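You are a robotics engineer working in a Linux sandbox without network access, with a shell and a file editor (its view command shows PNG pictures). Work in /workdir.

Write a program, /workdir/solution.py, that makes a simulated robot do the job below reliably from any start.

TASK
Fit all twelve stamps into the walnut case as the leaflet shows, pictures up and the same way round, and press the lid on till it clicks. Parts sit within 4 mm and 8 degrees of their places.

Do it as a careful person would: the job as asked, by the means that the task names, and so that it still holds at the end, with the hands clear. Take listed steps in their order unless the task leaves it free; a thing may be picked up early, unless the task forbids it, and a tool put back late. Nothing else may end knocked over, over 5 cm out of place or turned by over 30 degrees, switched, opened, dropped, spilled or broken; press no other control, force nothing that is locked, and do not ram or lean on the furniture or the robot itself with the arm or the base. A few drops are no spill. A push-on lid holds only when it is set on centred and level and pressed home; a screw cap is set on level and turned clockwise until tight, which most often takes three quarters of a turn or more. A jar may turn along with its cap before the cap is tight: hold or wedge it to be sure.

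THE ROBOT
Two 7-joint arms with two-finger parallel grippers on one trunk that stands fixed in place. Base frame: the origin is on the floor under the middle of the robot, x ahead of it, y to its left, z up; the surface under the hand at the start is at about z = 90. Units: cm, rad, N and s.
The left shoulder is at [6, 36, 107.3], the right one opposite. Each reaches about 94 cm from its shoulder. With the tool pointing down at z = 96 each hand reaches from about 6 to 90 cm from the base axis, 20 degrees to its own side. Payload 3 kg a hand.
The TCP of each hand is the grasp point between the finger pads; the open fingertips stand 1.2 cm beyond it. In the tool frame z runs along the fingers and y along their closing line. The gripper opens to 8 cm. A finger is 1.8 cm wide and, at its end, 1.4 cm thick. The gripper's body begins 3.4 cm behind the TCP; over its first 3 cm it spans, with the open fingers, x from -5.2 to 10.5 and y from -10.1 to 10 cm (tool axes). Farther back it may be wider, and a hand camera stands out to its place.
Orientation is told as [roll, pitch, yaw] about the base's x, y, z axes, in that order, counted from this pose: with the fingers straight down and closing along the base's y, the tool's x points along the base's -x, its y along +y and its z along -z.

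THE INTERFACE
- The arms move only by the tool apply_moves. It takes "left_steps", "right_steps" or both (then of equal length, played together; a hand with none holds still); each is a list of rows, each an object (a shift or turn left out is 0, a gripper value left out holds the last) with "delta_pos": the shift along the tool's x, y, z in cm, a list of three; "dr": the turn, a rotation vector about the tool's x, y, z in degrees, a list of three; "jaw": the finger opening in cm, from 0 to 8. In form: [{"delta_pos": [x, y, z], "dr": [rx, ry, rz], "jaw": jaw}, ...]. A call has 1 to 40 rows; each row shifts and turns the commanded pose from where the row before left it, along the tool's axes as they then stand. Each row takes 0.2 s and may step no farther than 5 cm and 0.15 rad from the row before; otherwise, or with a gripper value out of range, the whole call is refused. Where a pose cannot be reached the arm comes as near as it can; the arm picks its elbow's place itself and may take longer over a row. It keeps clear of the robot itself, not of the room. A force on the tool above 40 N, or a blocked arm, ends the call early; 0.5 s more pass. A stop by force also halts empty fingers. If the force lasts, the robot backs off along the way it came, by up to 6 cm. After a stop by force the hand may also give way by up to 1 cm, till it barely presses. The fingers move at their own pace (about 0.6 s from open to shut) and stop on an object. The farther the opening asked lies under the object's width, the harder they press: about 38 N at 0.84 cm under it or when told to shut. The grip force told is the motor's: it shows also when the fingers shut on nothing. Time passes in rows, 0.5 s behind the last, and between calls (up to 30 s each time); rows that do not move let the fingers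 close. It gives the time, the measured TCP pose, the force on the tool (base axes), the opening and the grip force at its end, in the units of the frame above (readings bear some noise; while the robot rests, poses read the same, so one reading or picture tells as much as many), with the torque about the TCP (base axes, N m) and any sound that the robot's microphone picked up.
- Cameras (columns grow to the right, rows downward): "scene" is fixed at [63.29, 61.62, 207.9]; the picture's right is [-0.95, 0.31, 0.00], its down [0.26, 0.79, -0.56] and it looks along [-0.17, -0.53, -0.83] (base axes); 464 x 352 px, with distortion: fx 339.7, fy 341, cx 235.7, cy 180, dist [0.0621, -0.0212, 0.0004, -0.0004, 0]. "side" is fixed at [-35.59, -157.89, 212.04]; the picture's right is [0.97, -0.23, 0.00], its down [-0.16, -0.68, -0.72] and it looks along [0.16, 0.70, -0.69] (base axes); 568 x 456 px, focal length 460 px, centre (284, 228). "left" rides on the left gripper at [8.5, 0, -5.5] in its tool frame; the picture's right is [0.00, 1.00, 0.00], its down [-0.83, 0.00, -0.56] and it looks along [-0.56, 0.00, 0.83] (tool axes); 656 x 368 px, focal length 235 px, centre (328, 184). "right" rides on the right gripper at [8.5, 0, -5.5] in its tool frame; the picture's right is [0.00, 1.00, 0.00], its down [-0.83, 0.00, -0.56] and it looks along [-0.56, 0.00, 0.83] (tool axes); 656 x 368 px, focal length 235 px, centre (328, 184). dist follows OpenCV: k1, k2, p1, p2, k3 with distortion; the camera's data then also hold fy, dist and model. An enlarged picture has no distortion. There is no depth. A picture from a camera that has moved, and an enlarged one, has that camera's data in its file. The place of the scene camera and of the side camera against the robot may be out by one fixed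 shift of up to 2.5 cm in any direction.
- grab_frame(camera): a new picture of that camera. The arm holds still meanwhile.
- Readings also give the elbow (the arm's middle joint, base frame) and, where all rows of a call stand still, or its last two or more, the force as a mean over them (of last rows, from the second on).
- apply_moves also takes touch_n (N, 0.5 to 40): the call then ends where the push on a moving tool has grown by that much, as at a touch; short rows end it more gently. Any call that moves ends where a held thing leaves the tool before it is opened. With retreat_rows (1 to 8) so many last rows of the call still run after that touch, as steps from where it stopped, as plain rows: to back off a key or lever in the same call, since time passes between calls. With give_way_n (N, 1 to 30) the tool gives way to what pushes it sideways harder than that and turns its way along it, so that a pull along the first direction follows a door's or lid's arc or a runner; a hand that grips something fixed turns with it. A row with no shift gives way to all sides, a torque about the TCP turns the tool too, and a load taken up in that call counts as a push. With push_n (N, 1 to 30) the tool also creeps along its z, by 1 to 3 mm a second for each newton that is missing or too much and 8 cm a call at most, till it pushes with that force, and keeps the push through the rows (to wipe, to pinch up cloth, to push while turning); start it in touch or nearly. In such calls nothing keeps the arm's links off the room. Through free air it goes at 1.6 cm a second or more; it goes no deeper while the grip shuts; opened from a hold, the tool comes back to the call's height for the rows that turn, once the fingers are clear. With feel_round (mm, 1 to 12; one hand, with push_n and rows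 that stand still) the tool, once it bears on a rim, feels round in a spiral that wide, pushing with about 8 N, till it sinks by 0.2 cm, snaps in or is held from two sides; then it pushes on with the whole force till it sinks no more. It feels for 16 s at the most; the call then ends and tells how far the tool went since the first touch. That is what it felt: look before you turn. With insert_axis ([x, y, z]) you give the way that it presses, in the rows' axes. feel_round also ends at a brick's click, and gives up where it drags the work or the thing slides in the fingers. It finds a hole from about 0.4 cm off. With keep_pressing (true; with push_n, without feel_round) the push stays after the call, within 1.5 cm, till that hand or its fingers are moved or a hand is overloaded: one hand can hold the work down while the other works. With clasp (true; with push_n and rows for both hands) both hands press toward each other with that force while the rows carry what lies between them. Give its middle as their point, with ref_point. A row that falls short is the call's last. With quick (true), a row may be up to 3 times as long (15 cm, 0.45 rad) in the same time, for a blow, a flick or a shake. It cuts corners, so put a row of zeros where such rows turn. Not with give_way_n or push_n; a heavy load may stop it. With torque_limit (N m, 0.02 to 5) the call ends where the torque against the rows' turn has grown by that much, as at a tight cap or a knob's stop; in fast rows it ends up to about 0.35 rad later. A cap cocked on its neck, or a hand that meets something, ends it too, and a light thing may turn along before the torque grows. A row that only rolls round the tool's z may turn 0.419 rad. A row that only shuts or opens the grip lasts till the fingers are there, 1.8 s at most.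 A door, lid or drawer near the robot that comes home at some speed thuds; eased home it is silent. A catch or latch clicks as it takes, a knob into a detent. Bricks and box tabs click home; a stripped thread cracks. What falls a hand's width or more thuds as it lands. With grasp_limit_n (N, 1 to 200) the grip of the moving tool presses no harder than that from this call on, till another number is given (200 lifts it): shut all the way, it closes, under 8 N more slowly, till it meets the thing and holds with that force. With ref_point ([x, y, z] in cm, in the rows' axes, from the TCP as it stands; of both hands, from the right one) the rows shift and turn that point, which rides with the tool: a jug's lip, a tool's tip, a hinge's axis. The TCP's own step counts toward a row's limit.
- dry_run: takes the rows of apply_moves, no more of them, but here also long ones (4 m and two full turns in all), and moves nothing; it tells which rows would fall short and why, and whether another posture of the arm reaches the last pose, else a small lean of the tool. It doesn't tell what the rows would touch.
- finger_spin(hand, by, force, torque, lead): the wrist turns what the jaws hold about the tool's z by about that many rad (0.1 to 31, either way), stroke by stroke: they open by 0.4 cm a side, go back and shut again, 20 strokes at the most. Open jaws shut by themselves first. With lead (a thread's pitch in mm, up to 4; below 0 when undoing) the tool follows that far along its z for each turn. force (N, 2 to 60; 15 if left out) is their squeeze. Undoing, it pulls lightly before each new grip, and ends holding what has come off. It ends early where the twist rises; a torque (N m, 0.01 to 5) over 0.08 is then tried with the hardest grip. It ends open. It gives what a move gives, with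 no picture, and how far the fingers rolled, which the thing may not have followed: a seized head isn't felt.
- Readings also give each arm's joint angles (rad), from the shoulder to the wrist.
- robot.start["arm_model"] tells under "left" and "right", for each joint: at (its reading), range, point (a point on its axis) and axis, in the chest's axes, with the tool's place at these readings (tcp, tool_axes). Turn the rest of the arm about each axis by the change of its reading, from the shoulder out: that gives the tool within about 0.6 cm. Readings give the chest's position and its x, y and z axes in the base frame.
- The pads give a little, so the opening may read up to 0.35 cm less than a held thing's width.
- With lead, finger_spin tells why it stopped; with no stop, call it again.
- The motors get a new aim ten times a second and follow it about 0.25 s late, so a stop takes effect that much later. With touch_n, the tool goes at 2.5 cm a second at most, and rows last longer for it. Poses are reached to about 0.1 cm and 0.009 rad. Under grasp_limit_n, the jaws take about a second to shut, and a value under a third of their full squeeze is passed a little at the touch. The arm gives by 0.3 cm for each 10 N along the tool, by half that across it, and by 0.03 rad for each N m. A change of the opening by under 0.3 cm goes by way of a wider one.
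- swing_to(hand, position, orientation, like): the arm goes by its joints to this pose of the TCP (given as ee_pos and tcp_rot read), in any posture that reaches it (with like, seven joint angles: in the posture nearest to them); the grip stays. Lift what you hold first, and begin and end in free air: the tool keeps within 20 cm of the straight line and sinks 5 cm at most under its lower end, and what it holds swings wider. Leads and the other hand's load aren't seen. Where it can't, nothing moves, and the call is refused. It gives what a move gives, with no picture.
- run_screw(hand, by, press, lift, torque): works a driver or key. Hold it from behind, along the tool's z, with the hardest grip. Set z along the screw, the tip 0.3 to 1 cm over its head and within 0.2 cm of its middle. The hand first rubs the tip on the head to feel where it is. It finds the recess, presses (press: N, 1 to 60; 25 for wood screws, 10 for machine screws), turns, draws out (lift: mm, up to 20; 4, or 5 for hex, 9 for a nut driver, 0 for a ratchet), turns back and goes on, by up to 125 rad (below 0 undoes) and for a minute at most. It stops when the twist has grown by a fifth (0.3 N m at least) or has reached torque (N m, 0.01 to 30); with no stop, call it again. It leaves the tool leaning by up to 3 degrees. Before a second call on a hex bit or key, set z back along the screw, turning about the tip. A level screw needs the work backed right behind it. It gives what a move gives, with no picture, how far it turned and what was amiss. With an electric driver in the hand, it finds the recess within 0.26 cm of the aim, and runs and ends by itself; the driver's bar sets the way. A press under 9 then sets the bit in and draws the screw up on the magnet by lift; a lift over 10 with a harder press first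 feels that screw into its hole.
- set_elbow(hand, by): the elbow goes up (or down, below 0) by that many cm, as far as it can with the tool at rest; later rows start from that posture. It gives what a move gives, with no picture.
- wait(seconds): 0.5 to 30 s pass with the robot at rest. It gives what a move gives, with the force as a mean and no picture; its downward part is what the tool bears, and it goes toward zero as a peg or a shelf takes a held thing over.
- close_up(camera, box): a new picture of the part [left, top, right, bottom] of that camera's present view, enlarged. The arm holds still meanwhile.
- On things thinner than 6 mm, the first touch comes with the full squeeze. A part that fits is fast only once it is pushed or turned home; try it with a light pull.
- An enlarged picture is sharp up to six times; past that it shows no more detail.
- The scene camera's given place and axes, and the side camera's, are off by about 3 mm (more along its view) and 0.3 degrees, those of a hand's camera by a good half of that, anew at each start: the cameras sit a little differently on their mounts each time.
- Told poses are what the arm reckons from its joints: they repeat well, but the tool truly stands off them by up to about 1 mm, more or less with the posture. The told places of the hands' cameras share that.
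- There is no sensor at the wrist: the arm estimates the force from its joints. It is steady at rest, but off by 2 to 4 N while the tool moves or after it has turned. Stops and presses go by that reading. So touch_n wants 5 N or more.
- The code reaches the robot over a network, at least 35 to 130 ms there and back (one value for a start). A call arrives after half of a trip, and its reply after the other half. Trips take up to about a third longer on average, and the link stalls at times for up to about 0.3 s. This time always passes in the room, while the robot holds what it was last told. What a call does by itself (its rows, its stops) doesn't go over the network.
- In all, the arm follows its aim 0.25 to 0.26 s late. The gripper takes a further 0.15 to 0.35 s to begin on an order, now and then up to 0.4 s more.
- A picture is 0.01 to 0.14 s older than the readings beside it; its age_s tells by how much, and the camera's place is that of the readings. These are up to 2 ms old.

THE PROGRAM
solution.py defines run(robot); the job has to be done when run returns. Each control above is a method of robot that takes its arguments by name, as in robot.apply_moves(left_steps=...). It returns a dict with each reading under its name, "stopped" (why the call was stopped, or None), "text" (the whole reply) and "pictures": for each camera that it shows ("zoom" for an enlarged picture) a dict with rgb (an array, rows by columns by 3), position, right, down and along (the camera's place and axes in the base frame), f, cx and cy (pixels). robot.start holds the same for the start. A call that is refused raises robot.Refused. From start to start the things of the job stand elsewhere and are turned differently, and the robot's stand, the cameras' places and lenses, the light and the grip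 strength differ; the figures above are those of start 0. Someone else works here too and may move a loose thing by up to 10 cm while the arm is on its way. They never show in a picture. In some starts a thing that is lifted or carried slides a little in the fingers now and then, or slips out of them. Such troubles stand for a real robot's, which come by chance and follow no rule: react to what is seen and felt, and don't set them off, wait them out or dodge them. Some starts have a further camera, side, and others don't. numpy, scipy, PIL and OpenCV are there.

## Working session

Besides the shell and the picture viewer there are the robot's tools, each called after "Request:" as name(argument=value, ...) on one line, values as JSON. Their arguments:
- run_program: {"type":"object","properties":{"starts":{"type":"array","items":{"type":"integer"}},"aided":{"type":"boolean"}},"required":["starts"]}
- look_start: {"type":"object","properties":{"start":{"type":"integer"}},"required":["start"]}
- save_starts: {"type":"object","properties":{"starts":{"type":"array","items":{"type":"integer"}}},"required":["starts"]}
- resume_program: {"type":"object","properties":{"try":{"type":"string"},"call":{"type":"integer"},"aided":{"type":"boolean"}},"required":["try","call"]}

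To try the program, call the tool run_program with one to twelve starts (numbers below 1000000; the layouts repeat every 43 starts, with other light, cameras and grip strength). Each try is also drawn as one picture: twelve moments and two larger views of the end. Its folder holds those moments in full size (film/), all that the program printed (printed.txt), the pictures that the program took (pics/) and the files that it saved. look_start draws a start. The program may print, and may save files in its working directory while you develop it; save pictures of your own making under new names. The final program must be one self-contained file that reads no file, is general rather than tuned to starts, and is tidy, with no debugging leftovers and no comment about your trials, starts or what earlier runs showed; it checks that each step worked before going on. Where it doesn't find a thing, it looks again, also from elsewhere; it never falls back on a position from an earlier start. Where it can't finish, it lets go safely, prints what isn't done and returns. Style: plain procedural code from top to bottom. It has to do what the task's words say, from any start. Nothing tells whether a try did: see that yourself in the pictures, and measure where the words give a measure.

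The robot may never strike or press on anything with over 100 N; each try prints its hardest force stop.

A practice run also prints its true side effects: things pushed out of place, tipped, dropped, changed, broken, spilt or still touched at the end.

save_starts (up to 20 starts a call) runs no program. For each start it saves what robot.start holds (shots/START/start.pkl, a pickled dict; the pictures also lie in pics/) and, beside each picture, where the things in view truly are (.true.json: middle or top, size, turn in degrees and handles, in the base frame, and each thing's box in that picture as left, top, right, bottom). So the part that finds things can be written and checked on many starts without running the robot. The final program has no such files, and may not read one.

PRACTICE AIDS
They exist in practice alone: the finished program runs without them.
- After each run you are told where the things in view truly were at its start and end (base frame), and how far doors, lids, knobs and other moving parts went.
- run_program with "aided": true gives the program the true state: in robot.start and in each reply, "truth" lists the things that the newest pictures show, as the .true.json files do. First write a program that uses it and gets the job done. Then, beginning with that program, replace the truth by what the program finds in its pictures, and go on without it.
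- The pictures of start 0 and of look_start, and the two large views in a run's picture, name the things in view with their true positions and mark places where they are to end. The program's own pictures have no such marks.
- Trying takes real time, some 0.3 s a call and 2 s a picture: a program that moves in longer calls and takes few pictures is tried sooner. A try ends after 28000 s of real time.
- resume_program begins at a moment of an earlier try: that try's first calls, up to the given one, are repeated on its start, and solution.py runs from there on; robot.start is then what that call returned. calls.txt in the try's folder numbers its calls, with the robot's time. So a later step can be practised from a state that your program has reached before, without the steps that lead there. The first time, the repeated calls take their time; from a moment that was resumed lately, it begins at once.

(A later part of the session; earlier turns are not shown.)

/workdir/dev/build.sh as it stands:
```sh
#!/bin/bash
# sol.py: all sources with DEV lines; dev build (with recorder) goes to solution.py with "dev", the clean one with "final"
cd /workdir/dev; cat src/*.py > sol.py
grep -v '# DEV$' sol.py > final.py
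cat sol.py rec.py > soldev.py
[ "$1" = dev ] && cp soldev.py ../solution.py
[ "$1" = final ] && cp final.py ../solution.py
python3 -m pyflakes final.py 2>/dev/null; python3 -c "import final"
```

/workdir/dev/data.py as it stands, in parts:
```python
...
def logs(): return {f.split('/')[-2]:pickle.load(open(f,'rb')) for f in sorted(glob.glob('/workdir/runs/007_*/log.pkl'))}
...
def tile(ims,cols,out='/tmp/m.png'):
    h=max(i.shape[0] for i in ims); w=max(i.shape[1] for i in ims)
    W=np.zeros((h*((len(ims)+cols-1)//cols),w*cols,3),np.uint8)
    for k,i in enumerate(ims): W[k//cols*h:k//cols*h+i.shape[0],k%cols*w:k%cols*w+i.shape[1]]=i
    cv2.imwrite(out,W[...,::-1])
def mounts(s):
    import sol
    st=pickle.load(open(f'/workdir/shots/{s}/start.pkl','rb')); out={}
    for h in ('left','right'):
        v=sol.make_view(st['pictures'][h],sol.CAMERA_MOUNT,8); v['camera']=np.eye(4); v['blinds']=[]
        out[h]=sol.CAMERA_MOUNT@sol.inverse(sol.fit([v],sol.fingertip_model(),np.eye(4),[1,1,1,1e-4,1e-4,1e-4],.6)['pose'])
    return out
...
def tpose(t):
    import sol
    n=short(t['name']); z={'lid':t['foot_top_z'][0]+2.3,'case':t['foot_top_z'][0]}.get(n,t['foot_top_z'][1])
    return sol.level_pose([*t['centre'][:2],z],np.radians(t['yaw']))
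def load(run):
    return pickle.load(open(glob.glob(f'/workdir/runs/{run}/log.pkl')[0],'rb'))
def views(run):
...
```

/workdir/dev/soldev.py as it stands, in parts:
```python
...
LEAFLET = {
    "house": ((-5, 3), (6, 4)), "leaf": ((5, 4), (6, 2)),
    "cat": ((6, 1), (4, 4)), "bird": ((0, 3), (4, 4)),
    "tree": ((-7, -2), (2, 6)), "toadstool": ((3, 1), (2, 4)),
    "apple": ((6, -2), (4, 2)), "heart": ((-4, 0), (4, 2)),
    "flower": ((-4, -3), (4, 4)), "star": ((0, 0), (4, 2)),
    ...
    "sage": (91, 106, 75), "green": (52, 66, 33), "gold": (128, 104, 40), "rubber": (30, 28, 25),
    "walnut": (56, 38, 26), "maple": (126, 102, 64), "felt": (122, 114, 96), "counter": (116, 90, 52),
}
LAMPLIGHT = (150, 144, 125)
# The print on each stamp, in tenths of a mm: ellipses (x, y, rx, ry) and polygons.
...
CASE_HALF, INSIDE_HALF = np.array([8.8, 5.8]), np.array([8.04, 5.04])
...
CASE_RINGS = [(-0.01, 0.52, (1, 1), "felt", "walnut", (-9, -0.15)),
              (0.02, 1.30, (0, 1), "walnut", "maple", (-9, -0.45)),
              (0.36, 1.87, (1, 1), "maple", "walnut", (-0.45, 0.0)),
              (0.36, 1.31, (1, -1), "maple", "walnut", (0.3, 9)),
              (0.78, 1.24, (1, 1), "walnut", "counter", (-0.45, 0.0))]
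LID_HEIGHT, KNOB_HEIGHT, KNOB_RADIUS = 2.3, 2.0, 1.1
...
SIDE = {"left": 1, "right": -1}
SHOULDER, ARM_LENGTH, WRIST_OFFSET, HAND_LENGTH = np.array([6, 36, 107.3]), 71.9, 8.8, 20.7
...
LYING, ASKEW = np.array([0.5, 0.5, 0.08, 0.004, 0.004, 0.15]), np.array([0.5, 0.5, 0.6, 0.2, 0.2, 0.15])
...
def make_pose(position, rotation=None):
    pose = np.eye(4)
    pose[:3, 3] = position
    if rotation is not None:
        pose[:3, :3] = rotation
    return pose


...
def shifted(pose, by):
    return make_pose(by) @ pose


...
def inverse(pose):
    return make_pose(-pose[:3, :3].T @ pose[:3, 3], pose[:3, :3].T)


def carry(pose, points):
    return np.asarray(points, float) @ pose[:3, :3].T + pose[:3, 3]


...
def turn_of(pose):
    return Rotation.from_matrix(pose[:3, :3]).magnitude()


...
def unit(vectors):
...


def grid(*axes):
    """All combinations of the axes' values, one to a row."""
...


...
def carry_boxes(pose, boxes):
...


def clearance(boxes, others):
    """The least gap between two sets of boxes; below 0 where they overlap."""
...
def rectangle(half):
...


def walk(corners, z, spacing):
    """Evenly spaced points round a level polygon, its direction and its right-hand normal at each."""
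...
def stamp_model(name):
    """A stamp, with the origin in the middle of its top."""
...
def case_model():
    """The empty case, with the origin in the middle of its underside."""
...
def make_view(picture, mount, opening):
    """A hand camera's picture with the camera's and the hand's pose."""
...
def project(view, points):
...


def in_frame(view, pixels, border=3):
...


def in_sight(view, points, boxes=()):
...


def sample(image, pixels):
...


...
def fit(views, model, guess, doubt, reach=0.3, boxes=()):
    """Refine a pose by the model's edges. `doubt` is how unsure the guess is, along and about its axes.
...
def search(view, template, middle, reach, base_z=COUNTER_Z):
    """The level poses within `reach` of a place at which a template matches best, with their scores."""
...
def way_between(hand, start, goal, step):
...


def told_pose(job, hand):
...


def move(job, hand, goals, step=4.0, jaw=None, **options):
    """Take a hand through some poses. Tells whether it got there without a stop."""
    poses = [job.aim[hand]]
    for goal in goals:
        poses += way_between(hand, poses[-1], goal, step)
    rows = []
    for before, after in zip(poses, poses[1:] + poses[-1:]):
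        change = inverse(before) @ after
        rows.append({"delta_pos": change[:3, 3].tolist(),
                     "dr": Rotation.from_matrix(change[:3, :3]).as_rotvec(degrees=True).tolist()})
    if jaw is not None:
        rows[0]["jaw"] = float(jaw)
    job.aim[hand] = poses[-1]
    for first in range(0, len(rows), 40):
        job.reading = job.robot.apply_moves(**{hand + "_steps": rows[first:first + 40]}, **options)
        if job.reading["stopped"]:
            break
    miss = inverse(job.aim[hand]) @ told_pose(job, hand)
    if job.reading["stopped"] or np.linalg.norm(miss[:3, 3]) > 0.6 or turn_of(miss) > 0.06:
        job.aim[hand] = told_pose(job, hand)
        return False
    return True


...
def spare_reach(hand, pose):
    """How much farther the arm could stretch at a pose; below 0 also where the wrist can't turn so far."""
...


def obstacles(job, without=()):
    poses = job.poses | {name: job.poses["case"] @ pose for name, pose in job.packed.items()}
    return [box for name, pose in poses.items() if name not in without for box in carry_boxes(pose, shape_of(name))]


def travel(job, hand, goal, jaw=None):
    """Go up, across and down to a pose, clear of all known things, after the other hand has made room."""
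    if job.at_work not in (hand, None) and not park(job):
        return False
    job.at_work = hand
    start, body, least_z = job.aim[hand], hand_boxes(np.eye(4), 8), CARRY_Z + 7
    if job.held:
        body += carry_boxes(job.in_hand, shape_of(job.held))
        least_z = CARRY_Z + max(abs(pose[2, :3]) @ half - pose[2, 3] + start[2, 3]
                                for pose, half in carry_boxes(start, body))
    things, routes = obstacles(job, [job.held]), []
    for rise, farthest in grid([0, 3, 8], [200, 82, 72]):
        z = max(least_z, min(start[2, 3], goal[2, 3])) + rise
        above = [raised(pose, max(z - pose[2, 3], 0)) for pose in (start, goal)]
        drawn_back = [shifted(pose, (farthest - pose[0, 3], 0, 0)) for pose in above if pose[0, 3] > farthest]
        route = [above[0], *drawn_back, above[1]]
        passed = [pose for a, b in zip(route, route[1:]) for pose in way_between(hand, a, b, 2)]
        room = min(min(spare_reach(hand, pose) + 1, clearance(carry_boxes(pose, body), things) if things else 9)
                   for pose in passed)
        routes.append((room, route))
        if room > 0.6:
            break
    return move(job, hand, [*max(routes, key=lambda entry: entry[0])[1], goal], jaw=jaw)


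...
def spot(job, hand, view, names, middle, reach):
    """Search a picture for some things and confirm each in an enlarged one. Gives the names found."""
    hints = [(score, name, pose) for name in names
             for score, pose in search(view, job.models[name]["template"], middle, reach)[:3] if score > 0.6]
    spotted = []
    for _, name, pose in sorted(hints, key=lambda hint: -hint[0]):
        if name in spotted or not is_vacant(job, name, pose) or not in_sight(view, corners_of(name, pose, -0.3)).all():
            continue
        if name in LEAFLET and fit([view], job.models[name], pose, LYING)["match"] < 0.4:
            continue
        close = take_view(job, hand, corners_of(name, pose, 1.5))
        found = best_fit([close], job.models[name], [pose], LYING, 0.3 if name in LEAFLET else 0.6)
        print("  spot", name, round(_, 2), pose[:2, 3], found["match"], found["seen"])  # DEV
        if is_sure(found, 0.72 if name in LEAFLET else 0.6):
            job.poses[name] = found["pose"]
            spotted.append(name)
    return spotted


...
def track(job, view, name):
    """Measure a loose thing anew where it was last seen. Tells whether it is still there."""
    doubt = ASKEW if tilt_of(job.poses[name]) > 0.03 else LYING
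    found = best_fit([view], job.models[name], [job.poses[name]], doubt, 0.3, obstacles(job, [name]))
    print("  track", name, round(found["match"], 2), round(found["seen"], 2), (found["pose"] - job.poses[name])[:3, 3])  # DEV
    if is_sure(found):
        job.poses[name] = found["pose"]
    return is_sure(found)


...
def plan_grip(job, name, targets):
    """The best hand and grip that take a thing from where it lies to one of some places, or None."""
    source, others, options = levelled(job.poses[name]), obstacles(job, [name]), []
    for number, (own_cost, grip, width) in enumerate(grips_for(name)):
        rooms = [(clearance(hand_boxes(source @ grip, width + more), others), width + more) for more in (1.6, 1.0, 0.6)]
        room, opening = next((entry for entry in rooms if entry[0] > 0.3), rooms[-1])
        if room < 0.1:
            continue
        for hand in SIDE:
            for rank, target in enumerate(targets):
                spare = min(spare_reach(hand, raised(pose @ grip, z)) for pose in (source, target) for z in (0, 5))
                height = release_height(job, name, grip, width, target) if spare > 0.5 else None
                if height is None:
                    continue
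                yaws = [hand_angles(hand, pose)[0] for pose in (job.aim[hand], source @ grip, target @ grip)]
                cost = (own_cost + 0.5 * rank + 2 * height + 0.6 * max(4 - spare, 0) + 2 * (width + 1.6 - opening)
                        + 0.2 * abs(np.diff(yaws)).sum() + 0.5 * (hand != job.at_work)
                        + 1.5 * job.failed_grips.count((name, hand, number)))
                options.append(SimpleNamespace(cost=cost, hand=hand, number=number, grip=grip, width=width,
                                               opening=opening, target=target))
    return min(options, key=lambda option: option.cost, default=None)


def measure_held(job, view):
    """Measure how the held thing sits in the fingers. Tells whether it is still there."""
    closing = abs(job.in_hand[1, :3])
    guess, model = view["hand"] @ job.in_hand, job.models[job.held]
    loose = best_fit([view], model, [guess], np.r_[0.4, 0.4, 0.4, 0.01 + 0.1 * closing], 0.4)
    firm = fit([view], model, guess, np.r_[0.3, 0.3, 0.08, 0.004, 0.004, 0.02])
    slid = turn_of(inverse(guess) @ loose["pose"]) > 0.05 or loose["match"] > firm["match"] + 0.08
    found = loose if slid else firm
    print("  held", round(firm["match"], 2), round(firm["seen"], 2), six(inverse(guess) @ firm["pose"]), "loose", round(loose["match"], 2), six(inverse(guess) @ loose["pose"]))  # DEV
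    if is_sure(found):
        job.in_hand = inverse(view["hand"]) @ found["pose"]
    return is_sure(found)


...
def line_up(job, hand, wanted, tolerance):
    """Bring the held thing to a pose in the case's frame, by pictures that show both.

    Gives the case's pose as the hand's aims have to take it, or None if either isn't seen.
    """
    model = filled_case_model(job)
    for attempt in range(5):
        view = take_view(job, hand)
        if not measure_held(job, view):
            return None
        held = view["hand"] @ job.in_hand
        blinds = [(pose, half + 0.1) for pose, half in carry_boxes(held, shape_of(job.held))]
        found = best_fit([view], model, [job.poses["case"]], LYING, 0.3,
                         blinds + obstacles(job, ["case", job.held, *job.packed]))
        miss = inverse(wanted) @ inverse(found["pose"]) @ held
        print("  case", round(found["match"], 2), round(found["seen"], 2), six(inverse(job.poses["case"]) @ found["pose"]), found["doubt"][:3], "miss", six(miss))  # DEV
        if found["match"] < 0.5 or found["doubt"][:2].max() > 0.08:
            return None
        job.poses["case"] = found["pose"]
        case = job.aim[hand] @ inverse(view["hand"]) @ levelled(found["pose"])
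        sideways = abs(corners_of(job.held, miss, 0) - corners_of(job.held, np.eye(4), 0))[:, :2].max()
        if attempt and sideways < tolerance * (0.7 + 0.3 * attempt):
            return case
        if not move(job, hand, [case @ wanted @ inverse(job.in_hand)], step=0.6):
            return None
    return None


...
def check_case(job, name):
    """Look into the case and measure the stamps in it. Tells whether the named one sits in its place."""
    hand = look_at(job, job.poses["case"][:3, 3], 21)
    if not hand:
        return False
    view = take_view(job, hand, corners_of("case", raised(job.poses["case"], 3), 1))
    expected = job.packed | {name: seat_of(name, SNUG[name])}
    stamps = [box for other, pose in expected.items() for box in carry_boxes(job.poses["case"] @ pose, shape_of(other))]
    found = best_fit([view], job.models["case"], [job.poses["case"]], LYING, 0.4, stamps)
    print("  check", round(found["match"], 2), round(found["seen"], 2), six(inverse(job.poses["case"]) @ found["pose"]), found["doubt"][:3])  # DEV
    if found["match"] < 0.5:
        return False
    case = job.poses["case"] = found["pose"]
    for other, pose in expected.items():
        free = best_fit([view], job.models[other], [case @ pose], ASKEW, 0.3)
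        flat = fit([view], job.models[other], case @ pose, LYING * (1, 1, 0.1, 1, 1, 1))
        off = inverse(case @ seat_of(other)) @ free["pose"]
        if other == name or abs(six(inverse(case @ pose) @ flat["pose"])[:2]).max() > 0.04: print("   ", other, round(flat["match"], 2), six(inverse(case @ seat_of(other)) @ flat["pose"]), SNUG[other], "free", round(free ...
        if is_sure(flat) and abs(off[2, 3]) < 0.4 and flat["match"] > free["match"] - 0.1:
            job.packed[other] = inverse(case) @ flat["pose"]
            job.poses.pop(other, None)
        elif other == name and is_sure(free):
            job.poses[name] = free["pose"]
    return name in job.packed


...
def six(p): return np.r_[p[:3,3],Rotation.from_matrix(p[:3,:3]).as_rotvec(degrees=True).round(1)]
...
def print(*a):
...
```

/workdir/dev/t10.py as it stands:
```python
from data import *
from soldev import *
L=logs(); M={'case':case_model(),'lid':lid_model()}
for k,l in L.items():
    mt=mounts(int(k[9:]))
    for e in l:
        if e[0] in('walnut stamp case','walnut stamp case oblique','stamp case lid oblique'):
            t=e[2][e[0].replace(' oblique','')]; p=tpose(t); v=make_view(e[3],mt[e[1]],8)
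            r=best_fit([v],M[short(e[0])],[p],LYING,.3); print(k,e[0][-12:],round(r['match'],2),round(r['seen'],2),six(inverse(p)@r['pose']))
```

View /tmp/m.png

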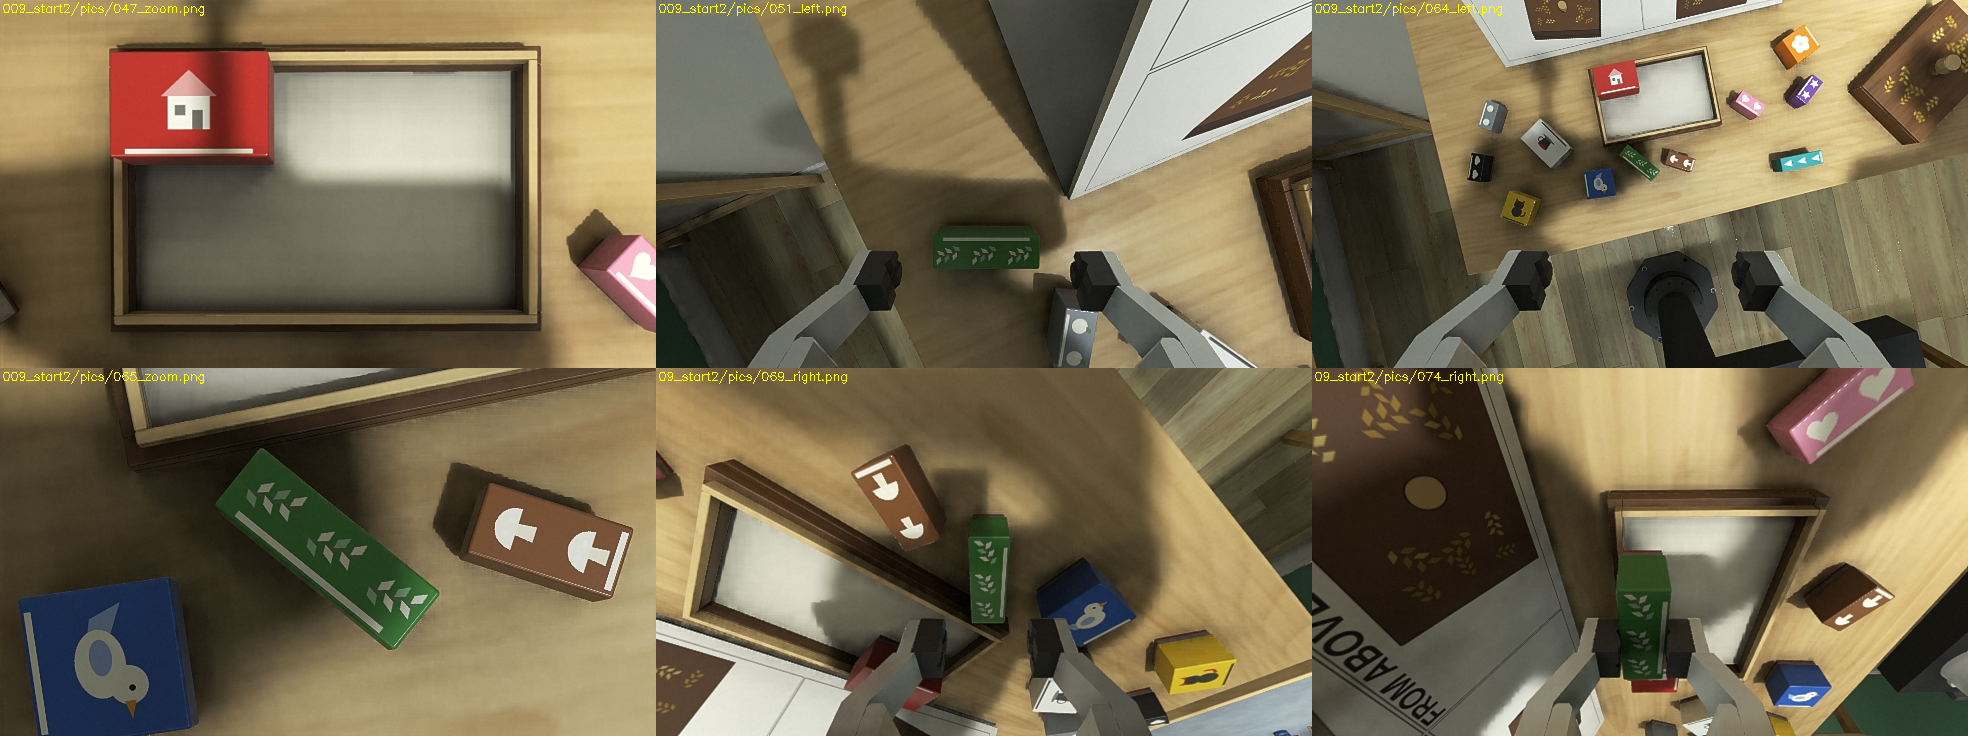

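```bash
cd /workdir/dev; cat > t11.py <<'E'
from data import *
from soldev import *
log=load('009_start2')
for i in (44,45): print(log[i][2]['text'][:900]); print(len(log[i][1]['left_steps']))
L=logs(); M=case_model()
acc={}
for k,l in L.items():
    mt=mounts(int(k[9:])); E=[e for e in l if e[0].startswith('walnut stamp case')]
    V=[make_view(e[3],mt[e[1]],8) for e in E]; p=tpose(E[0][2]['walnut stamp case'])
    for grp in ([v for v in V if v['camera'][2,3]>112],[v for v in V if v['camera'][2,3]<112]):
        r=fit(V,M,p,LYING)['pose']
        pts,al,out=walk(rectangle(INSIDE_HALF),1.9,.1); q=(abs(pts[:,:2])<INSIDE_HALF-.3).any(1); pts,out=pts[q],out[q]
        for v in grp:
            eye=carry(inverse(r),v['camera'][:3,3]); t=((eye-pts)*out).sum(1)/(eye[2]-1.9)
            P=carry(r,pts[:,None]+np.arange(-2.2,3,.01)[:,None]*out[:,None]); u=project(v,P); ok=in_frame(v,u[:,120:400]).all(1)&in_sight(v,carry(r,pts))
            S=sample(v['rgb'],u)
            for tt in np.unique(t[ok].round(2)):
                if v['f']>acc.get((k,tt),(0,))[0]: acc[k,tt]=(v['f'],np.median(S[ok&(t.round(2)==tt)],0))
rows=[]
for (k,tt),(f,s) in sorted(acc.items(),key=lambda a:a[0][1]):
    im=np.repeat(np.repeat((s/s[232:245].mean()*160).clip(0,255).astype('u1')[None],20,0),3,1).copy(); cv2.putText(im,'%.2f %s'%(tt,k[9:]),(2,15),0,.5,(255,0,0),1)
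    for d in (0,.36,.76): im[:4,int((d+2.2)*300)]=(0,255,255)
    rows.append(im)
tile(rows,1)
E
python3 t11.py
```

```text
t: 67.9
left_ee_pos: [83.48, 23.42, 93.01]
left_tcp_rot: [0.003, 0.518, 2.735]
left_contact_force: [-0.5, 0.3, 1.2]
left_mean force: [-0.57, 0.3, 1.1]
left_moment: [0.0, 0.06, 0.08]
left_grip_width: 5.83
left_grip_force: 36.0
left_joint angles: [-0.099, 0.724, 0.293, 1.595, -0.082, 0.349, -3.403]
left_elbow: [32.9, 36.3, 125.81]
right_ee_pos: [49.95, -44.94, 118.0]
right_tcp_rot: [0.0, 0.351, 2.395]
right_contact_force: [1.8, 1.8, 0.9]
right_mean force: [1.18, 1.83, 0.3]
right_moment: [-0.46, 0.39, -0.25]
right_grip_width: 8.0
right_grip_force: 0.0
right_joint angles: [-0.143, -0.522, 0.007, 2.398, -0.234, 0.986, -2.429]
right_elbow: [-2.5, -34.7, 138.81]
left joints allow a turn about the tool's z of: [0.698, -6.109]
chest position: [0.0, -0.03, 107.3]
chest axes: [[1.0, 0.0, 0.0], [0.0, 1.0, 0.0], [0.0, 0.0, 1.0]]
1
t: 73.8
left_ee_pos: [65.31, 1.67, 98.01]
left_tcp_rot: [0.005, 0.515, -0.766]
left_contact_force: [-1.8, -4.4, 0.8]
left_moment: [0.55, -0.27, -0.27]
left_grip_width: 5.83
left_grip_force: 35.3
left_joint angles: [0.661, 1.112, -0.312, 0.534, 0.133, 2.014, -0.293]
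left_elbow: [32.68, 18.5, 114.31]
left hand out of reach, approached as far as the arm can: row 26 (row 26: the arm is stretched; short by 0.3 cm and 0.035 rad)
right_ee_pos: [49.99, -44.96, 118.01]
right_tcp_rot: [0.0, 0.352, 2.395]
right_contact_force: [1.5, 3.7, 1.8]
right_moment: [-0.49, 0.21, -0.05]
right_grip_width: 8.0
right_grip_force: 0.1
right_joint angles: [-0.143, -0.522, 0.005, 2.398, -0.234, 0.986, -2.429]
right_elbow: [-2.5, -34.7, 138.81]
left joints allow a turn about the tool's z of: [3.491, -2.443]
chest position: [0.02, -0.02, 107.3]
chest axes: [[1.0, 0.0, -0.0002], [0.0, 1.0, -0.0001], [0.0002, 0.0001, 1.
40
```

View /tmp/m.png

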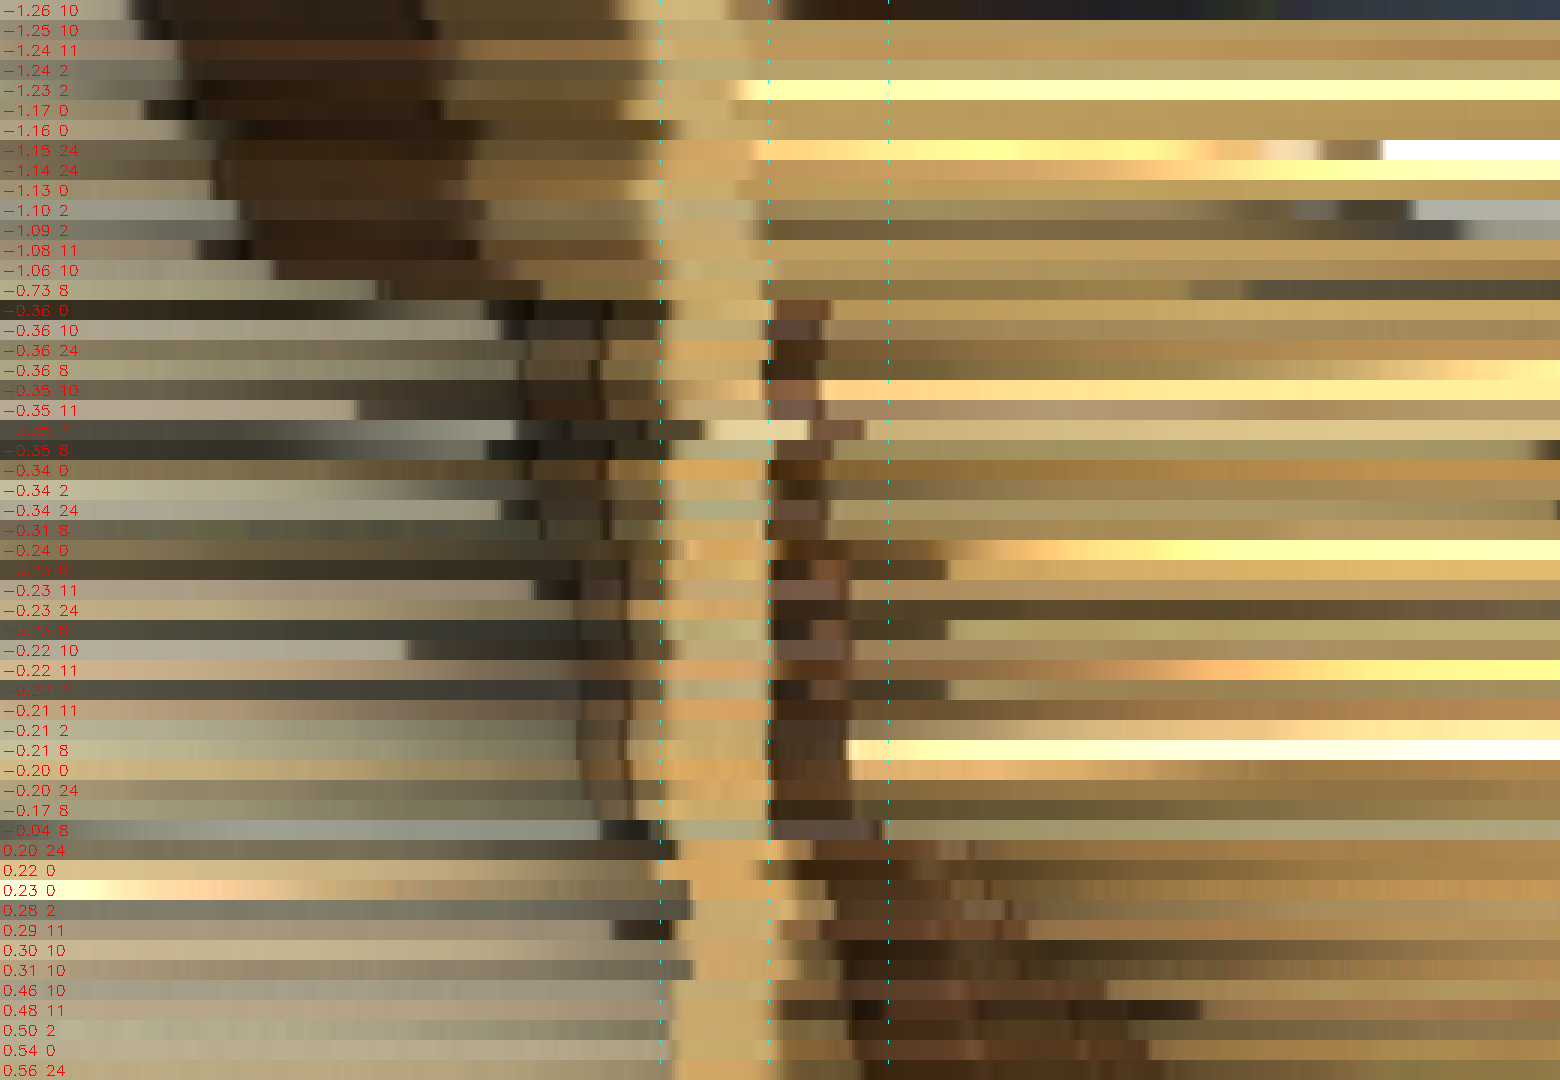

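```bash
cd /workdir/dev; cat > ed.py <<'E'
import glob
def rep(a,b,n=1):
    hits=[f for f in sorted(glob.glob('/workdir/dev/src/*.py')) if a in open(f).read()]
    c=sum(open(f).read().count(a) for f in hits)
    assert c==n or (n==0 and c),(c,a)
    for f in hits:
        s=open(f).read(); open(f,'w').write(s.replace(a,b))
def fun(name,text):
    """replace a top-level function"""
    import re
    for f in sorted(glob.glob('/workdir/dev/src/*.py')):
        s=open(f).read(); m=re.search(r'^def %s\(.*?(?=\n\n\n|\n*\Z)'%name,s,re.S|re.M)
        if m:
            new=s[:m.start()]+text.strip('\n')+s[m.end():]
            if not text.strip(): new=new.replace('\n\n\n\n\n\n','\n\n\n').rstrip('\n')+'\n'
            open(f,'w').write(new); return
    raise KeyError(name)
E
python3 - <<'E'
from ed import *
rep('''              (0.02, 1.30, (0, 1), "walnut", "maple", (-9, -0.45)),
              (0.36, 1.87, (1, 1), "maple", "walnut", (-0.45, 0.0)),
              (0.36, 1.31, (1, -1), "maple", "walnut", (0.3, 9)),
''','''              (0.01, 1.30, (0, 1), "walnut", "dim maple", (-9, -0.3)),
              (0.02, 1.90, (1, 1), "dim maple", "maple", (-9, -0.3)),
              (0.02, 1.90, (1, 0), "felt", "maple", (0.05, 9)),
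              (0.36, 1.87, (1, 0), "maple", "walnut", (-0.45, 0.15)),
              (0.35, 1.90, (1, 0), "maple", "dim maple", (0.15, 9)),
              (0.36, 1.31, (1, -1), "dim maple", "walnut", (0.15, 9)),
''')
rep('''"counter": (116, 90, 52),
''','''"counter": (116, 90, 52),
    "dim maple": (84, 65, 38),
''')
rep('''        if job.reading["stopped"]:
            break
    miss = inverse(job.aim[hand]) @ told_pose(job, hand)
    if job.reading["stopped"] or np.linalg.norm(miss[:3, 3]) > 0.6 or turn_of(miss) > 0.06:
        job.aim[hand] = told_pose(job, hand)
        return False
    return True''','''        aim, told = poses[:first + 41][-1], told_pose(job, hand)
        miss = max(np.linalg.norm((told - aim)[:3, 3]), 12 * turn_of(inverse(aim) @ told))
        job.aim[hand] = told if job.reading["stopped"] or miss > 0.22 else aim
        if miss > 0.22: print("  MISS", six(inverse(aim) @ told), [l for l in job.reading["text"].split("\\n") if "reach" in l or "row" in l])  # DEV
        if job.reading["stopped"] or miss > 0.7:
            return False
    return True''')
rep('''    job.aim[hand] = poses[-1]
''','')
rep('''        route = [above[0], *drawn_back, above[1]]
        passed = [pose for a, b in zip(route, route[1:]) for pose in way_between(hand, a, b, 2)]
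        room = min(min(spare_reach(hand, pose) + 1, clearance(carry_boxes(pose, body), things) if things else 9)
                   for pose in passed)
        routes.append((room, route))
''','''        stations = [above[0], *drawn_back, above[1]]
        across = [within_reach(hand, pose) for a, b in zip(stations, stations[1:]) for pose in way_between(hand, a, b, 3)]
        room = min(clearance(carry_boxes(pose, body), things) for pose in across) if things else 9
        routes.append((room, [above[0], *across[:-1], above[1]]))
''')
rep('''def obstacles(''','''def within_reach(hand, pose):
    inward = unit((SHOULDER * (1, SIDE[hand], 1) - pose[:3, 3]) * (1, 1, 0))
    return shifted(pose, inward * 1.2 * max(1.5 - spare_reach(hand, pose), 0))


def obstacles(''')
rep('''        poses += way_between(hand, poses[-1], goal, step)
''','''        if not np.allclose(goal, poses[-1]):
            poses += way_between(hand, poses[-1], goal, step)
''')
fun('best_fit','''
def best_fit(view, model, guess, doubt, spread, boxes=()):
    """The best fit from a guess and, while none is near perfect, from places `spread` around it."""
    fits = []
    for by in spread * grid([0, 1, -1], [0, 1, -1], [0]):
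        fits.append(fit([view], model, guess @ make_pose(by), doubt, 0.7 * spread, boxes))
        if fits[-1]["match"] > 0.88:
            break
    return max(fits, key=lambda found: found["match"] - 0.1 * np.linalg.norm((found["pose"] - guess)[:3, 3]))
''')
rep('best_fit([close], job.models[name], [pose], LYING, 0.3 if name in LEAFLET else 0.6)','best_fit(close, job.models[name], fit([close], job.models[name], pose, LYING, 0.6)["pose"] if name == "case" else pose, LYING, 0.25 if name == "case" else 0.4)')
rep('best_fit([view], job.models[name], [job.poses[name]], doubt, 0.3,','best_fit(view, job.models[name], job.poses[name], doubt, 0.4,')
rep('best_fit([view], model, [guess], np','best_fit(view, model, guess, np')
rep('best_fit([view], model, [job.poses["case"]], LYING, 0.3,','best_fit(view, model, job.poses["case"], LYING * (0.3, 0.3, 1, 1, 1, 0.1), 0.17,')
rep(' or found["doubt"][:2].max() > 0.08','')
rep('best_fit([view], job.models["case"], [job.poses["case"]], LYING, 0.4,','best_fit(view, job.models["case"], job.poses["case"], LYING, 0.25,')
rep('best_fit([view], job.models[other], [case @ pose], ASKEW, 0.3)','best_fit(view, job.models[other], case @ pose, ASKEW, 0.4)')
rep('[:3] if score > 0.6]','[:3] if score > (0.4 if name in LEAFLET else 0.55)]')
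rep('0.5 * rank','0.3 * rank'); rep('0.2 * abs(np.diff(yaws))','0.4 * abs(np.diff(yaws))')
E
./build.sh dev; python3 t10.py 2>&1 | tail -1; cat > t12.py <<'E'
from data import *
from soldev import *
V=views('009_start0'); T=V[-1]['truth']
for n in ('cloud','apple'):
    m=stamp_model(n)
    for v in V:
        if v['f']<260:
            c=search(v,m['template'],tpose(T[n])[:2,3],3)
            if c: print(n,v['call'],round(c[0][0],2),six(inverse(tpose(T[n]))@c[0][1]),round(fit([v],m,c[0][1],LYING)['match'],2),sample(v['rgb'],project(v,carry(tpose(T[n]),[[[0,.5,0],[1,0,0]]]))).round().tolist())
E
python3 t12.py
```

```text
ValueError: could not broadcast input array from shape (4,3,4) into shape (3,)
cloud 3 0.45 [ 0.02 -0.22  0.    0.    0.   -7.2 ] 0.99 [[[33.0, 28.0, 20.0], [223.0, 210.0, 177.0]]]
cloud 15 0.57 [0.  0.  0.  0.  0.  6.7] 0.99 [[[35.0, 33.0, 29.0], [224.0, 214.0, 179.0]]]
cloud 19 0.22 [ -0.41  -2.91   0.     0.     0.   174.5 ] 0.0 [[[32.0, 28.0, 20.0], [34.0, 29.0, 22.0]]]
cloud 25 0.46 [ 0.02 -0.22  0.    0.    0.    6.7 ] 1.0 [[[17.0, 16.0, 9.0], [120.0, 108.0, 81.0]]]
cloud 27 0.61 [0.  0.  0.  0.  0.  6.7] 0.97 [[[44.0, 41.0, 36.0], [211.0, 197.0, 168.0]]]
cloud 30 0.56 [-0.2  -0.24  0.    0.    0.    6.7 ] 1.0 [[[24.0, 25.0, 21.0], [197.0, 193.0, 164.0]]]
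cloud 36 0.47 [   0.    0.    0.   -0.   -0. -175.] 0.69 [[[42.0, 31.0, 15.0], [228.0, 219.0, 188.0]]]
cloud 39 0.46 [ 0.   0.   0.   0.   0.  -7.2] 1.0 [[[34.0, 31.0, 26.0], [222.0, 209.0, 178.0]]]
apple 3 0.56 [-0.12  0.19  0.    0.    0.    7.5 ] 0.8 [[[125.0, 122.0, 109.0], [225.0, 214.0, 183.0]]]
apple 15 0.54 [ 0.   0.   0.   0.   0.  -6.5] 0.82 [[[132.0, 128.0, 113.0], [229.0, 218.0, 187.0]]]
apple 19 0.71 [ 0.07  0.3   0.    0.    0.   -6.5 ] 0.72 [[[112.0, 114.0, 104.0], [208.0, 205.0, 175.0]]]
apple 25 0.56 [-0.12  0.19  0.    0.    0.   -6.5 ] 0.93 [[[122.0, 118.0, 106.0], [196.0, 185.0, 150.0]]]
apple 27 0.6 [ 0.   0.   0.   0.   0.  -6.5] 0.92 [[[122.0, 118.0, 105.0], [214.0, 202.0, 170.0]]]
apple 30 0.66 [ 0.07  0.3   0.    0.    0.   -6.5 ] 0.92 [[[98.0, 99.0, 89.0], [184.0, 182.0, 155.0]]]
apple 36 0.62 [-0.12  0.19  0.    0.    0.   -6.5 ] 0.75 [[[123.0, 118.0, 106.0], [227.0, 217.0, 186.0]]]
apple 39 0.57 [ 0.   0.   0.   0.   0.  -6.5] 0.78 [[[127.0, 123.0, 109.0], [228.0, 218.0, 186.0]]]
apple 42 0.76 [ 0.07  0.3   0.    0.    0.   -6.5 ] 0.68 [[[111.0, 112.0, 102.0], [204.0, 198.0, 172.0]]]
```

Request:
run_program(starts=[0,2], aided=true)

```text
start 0: the program ran to its end; ended at 274 s after 168 calls; force stops 0; side effects: none; picture: runs/010_start0/film.png
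truly, at the start (base frame, cm): walnut stamp case middle [76.0, 2.2, 91.0], turned -91.0 degrees; house stamp middle [61.2, 1.8, 91.3], turned -136.0 degrees; bird stamp middle [64.4, -18.9, 91.3], turned -135.0 degrees; leaf stamp middle [78.4, 18.0, 91.3], turned 146.0 degrees; toadstool stamp middle [69.0, 23.5, 91.3], turned 155.0 degrees; cat stamp middle [62.4, 23.6, 91.3], turned 15.0 degrees; tree stamp middle [81.1, -22.3, 91.3], turned 168.0 degrees; heart stamp middle [84.8, -12.1, 91.3], turned -55.0 degrees; star stamp middle [70.2, -15.0, 91.3], turned -91.0 degrees; flower stamp middle [76.2, -14.3, 91.3], turned -170.0 degrees; cup stamp middle [68.8, 16.0, 91.3], turned -1.0 degrees; apple stamp middle [88.8, 22.9, 91.3], turned 148.0 degrees; cloud stamp middle [74.1, 31.7, 91.3], turned -5.0 degrees; stamp case lid middle [78.0, -45.2, 92.2], turned 176.0 degrees
truly, at the end (base frame, cm): walnut stamp case middle [76.2, 2.2, 91.0], turned -91.0 degrees; house stamp middle [79.3, 7.2, 91.9], turned -90.0 degrees; bird stamp middle [79.2, 2.3, 91.9], turned -90.0 degrees; leaf stamp middle [80.2, -2.9, 91.9], turned -91.0 degrees; toadstool stamp middle [77.3, -1.0, 91.9], turned -91.0 degrees; cat stamp middle [77.2, -3.9, 91.9], turned -91.0 degrees; tree stamp middle [74.2, 9.2, 91.9], turned -91.0 degrees; heart stamp middle [84.8, -12.1, 91.3], turned -55.0 degrees; star stamp middle [70.2, -15.0, 91.3], turned -91.0 degrees; flower stamp middle [76.2, -14.3, 91.3], turned -170.0 degrees; cup stamp middle [62.8, 8.7, 91.3], turned -31.0 degrees; apple stamp middle [88.8, 22.9, 91.3], turned 148.0 degrees; cloud stamp middle [62.8, -0.4, 91.3], turned -30.0 degrees; stamp case lid middle [78.0, -45.2, 92.2], turned 176.0 degrees; pen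 barrel middle [75.0, -62.0, 95.5], turned -90.0 degrees; leaflet middle [99.0, -6.6, 103.3], turned -88.0 degrees
truly, parts that move: left stock cupboard door turns from 0 (shut) to 108 (open) degrees: 0 at the start, 0 to 0 on the way, 0 at the end
real 203 cpu 27 packed 6 168 not done apple

start 2: the program ran to its end; ended at 448 s after 250 calls; force stops 0; side effects: none; picture: runs/010_start2/film.png
truly, at the start (base frame, cm): walnut stamp case middle [74.1, -2.7, 91.0], turned -92.0 degrees; house stamp middle [59.6, -12.1, 91.3], turned 91.0 degrees; bird stamp middle [63.8, 7.9, 91.3], turned 175.0 degrees; leaf stamp middle [83.5, 23.3, 91.3], turned 67.0 degrees; toadstool stamp middle [64.1, -3.9, 91.3], turned -31.0 degrees; cat stamp middle [63.1, 19.8, 91.3], turned -124.0 degrees; tree stamp middle [60.1, -20.5, 91.3], turned -2.0 degrees; heart stamp middle [69.7, -15.4, 91.3], turned -136.0 degrees; star stamp middle [69.6, -23.9, 91.3], turned 129.0 degrees; flower stamp middle [76.1, -24.3, 91.3], turned 21.0 degrees; cup stamp middle [71.1, 13.9, 91.3], turned 32.0 degrees; apple stamp middle [76.7, 20.7, 91.3], turned 149.0 degrees; cloud stamp middle [70.1, 24.1, 91.3], turned 157.0 degrees; stamp case lid middle [68.2, -42.0, 92.2], turned -58.0 degrees
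truly, at the end (base frame, cm): walnut stamp case middle [74.2, -2.7, 91.0], turned -92.0 degrees; house stamp middle [77.5, 2.3, 91.9], turned -92.0 degrees; bird stamp middle [77.2, -2.7, 91.9], turned -92.0 degrees; leaf stamp middle [78.1, -7.9, 91.9], turned -92.0 degrees; toadstool stamp middle [75.2, -5.9, 91.9], turned -92.0 degrees; cat stamp middle [75.1, -8.8, 91.9], turned -92.0 degrees; tree stamp middle [72.5, 4.5, 91.9], turned -92.0 degrees; heart stamp middle [74.5, 1.4, 91.9], turned -92.0 degrees; star stamp middle [74.3, -2.8, 91.9], turned -92.0 degrees; flower stamp middle [71.4, 1.3, 91.9], turned -92.0 degrees; cup stamp middle [71.2, -3.6, 91.9], turned -92.0 degrees; apple stamp middle [72.2, -8.7, 91.9], turned -92.0 degrees; cloud stamp middle [70.0, -8.8, 92.6], turned -92.0 degrees; stamp case lid middle [68.7, 20.8, 92.2], turned -32.0 degrees; leaflet middle [93.3, -3.5, 103.3], turned -90.0 degrees; pen barrel middle [75.0, -67.0, 95.5], turned -90.0 degrees
truly, parts that move: left stock cupboard door turns from 0 (shut) to 108 (open) degrees: 0 at the start, 0 to 0 on the way, 0 at the end
real 324 cpu 37 packed 11 250 not done cloud
```

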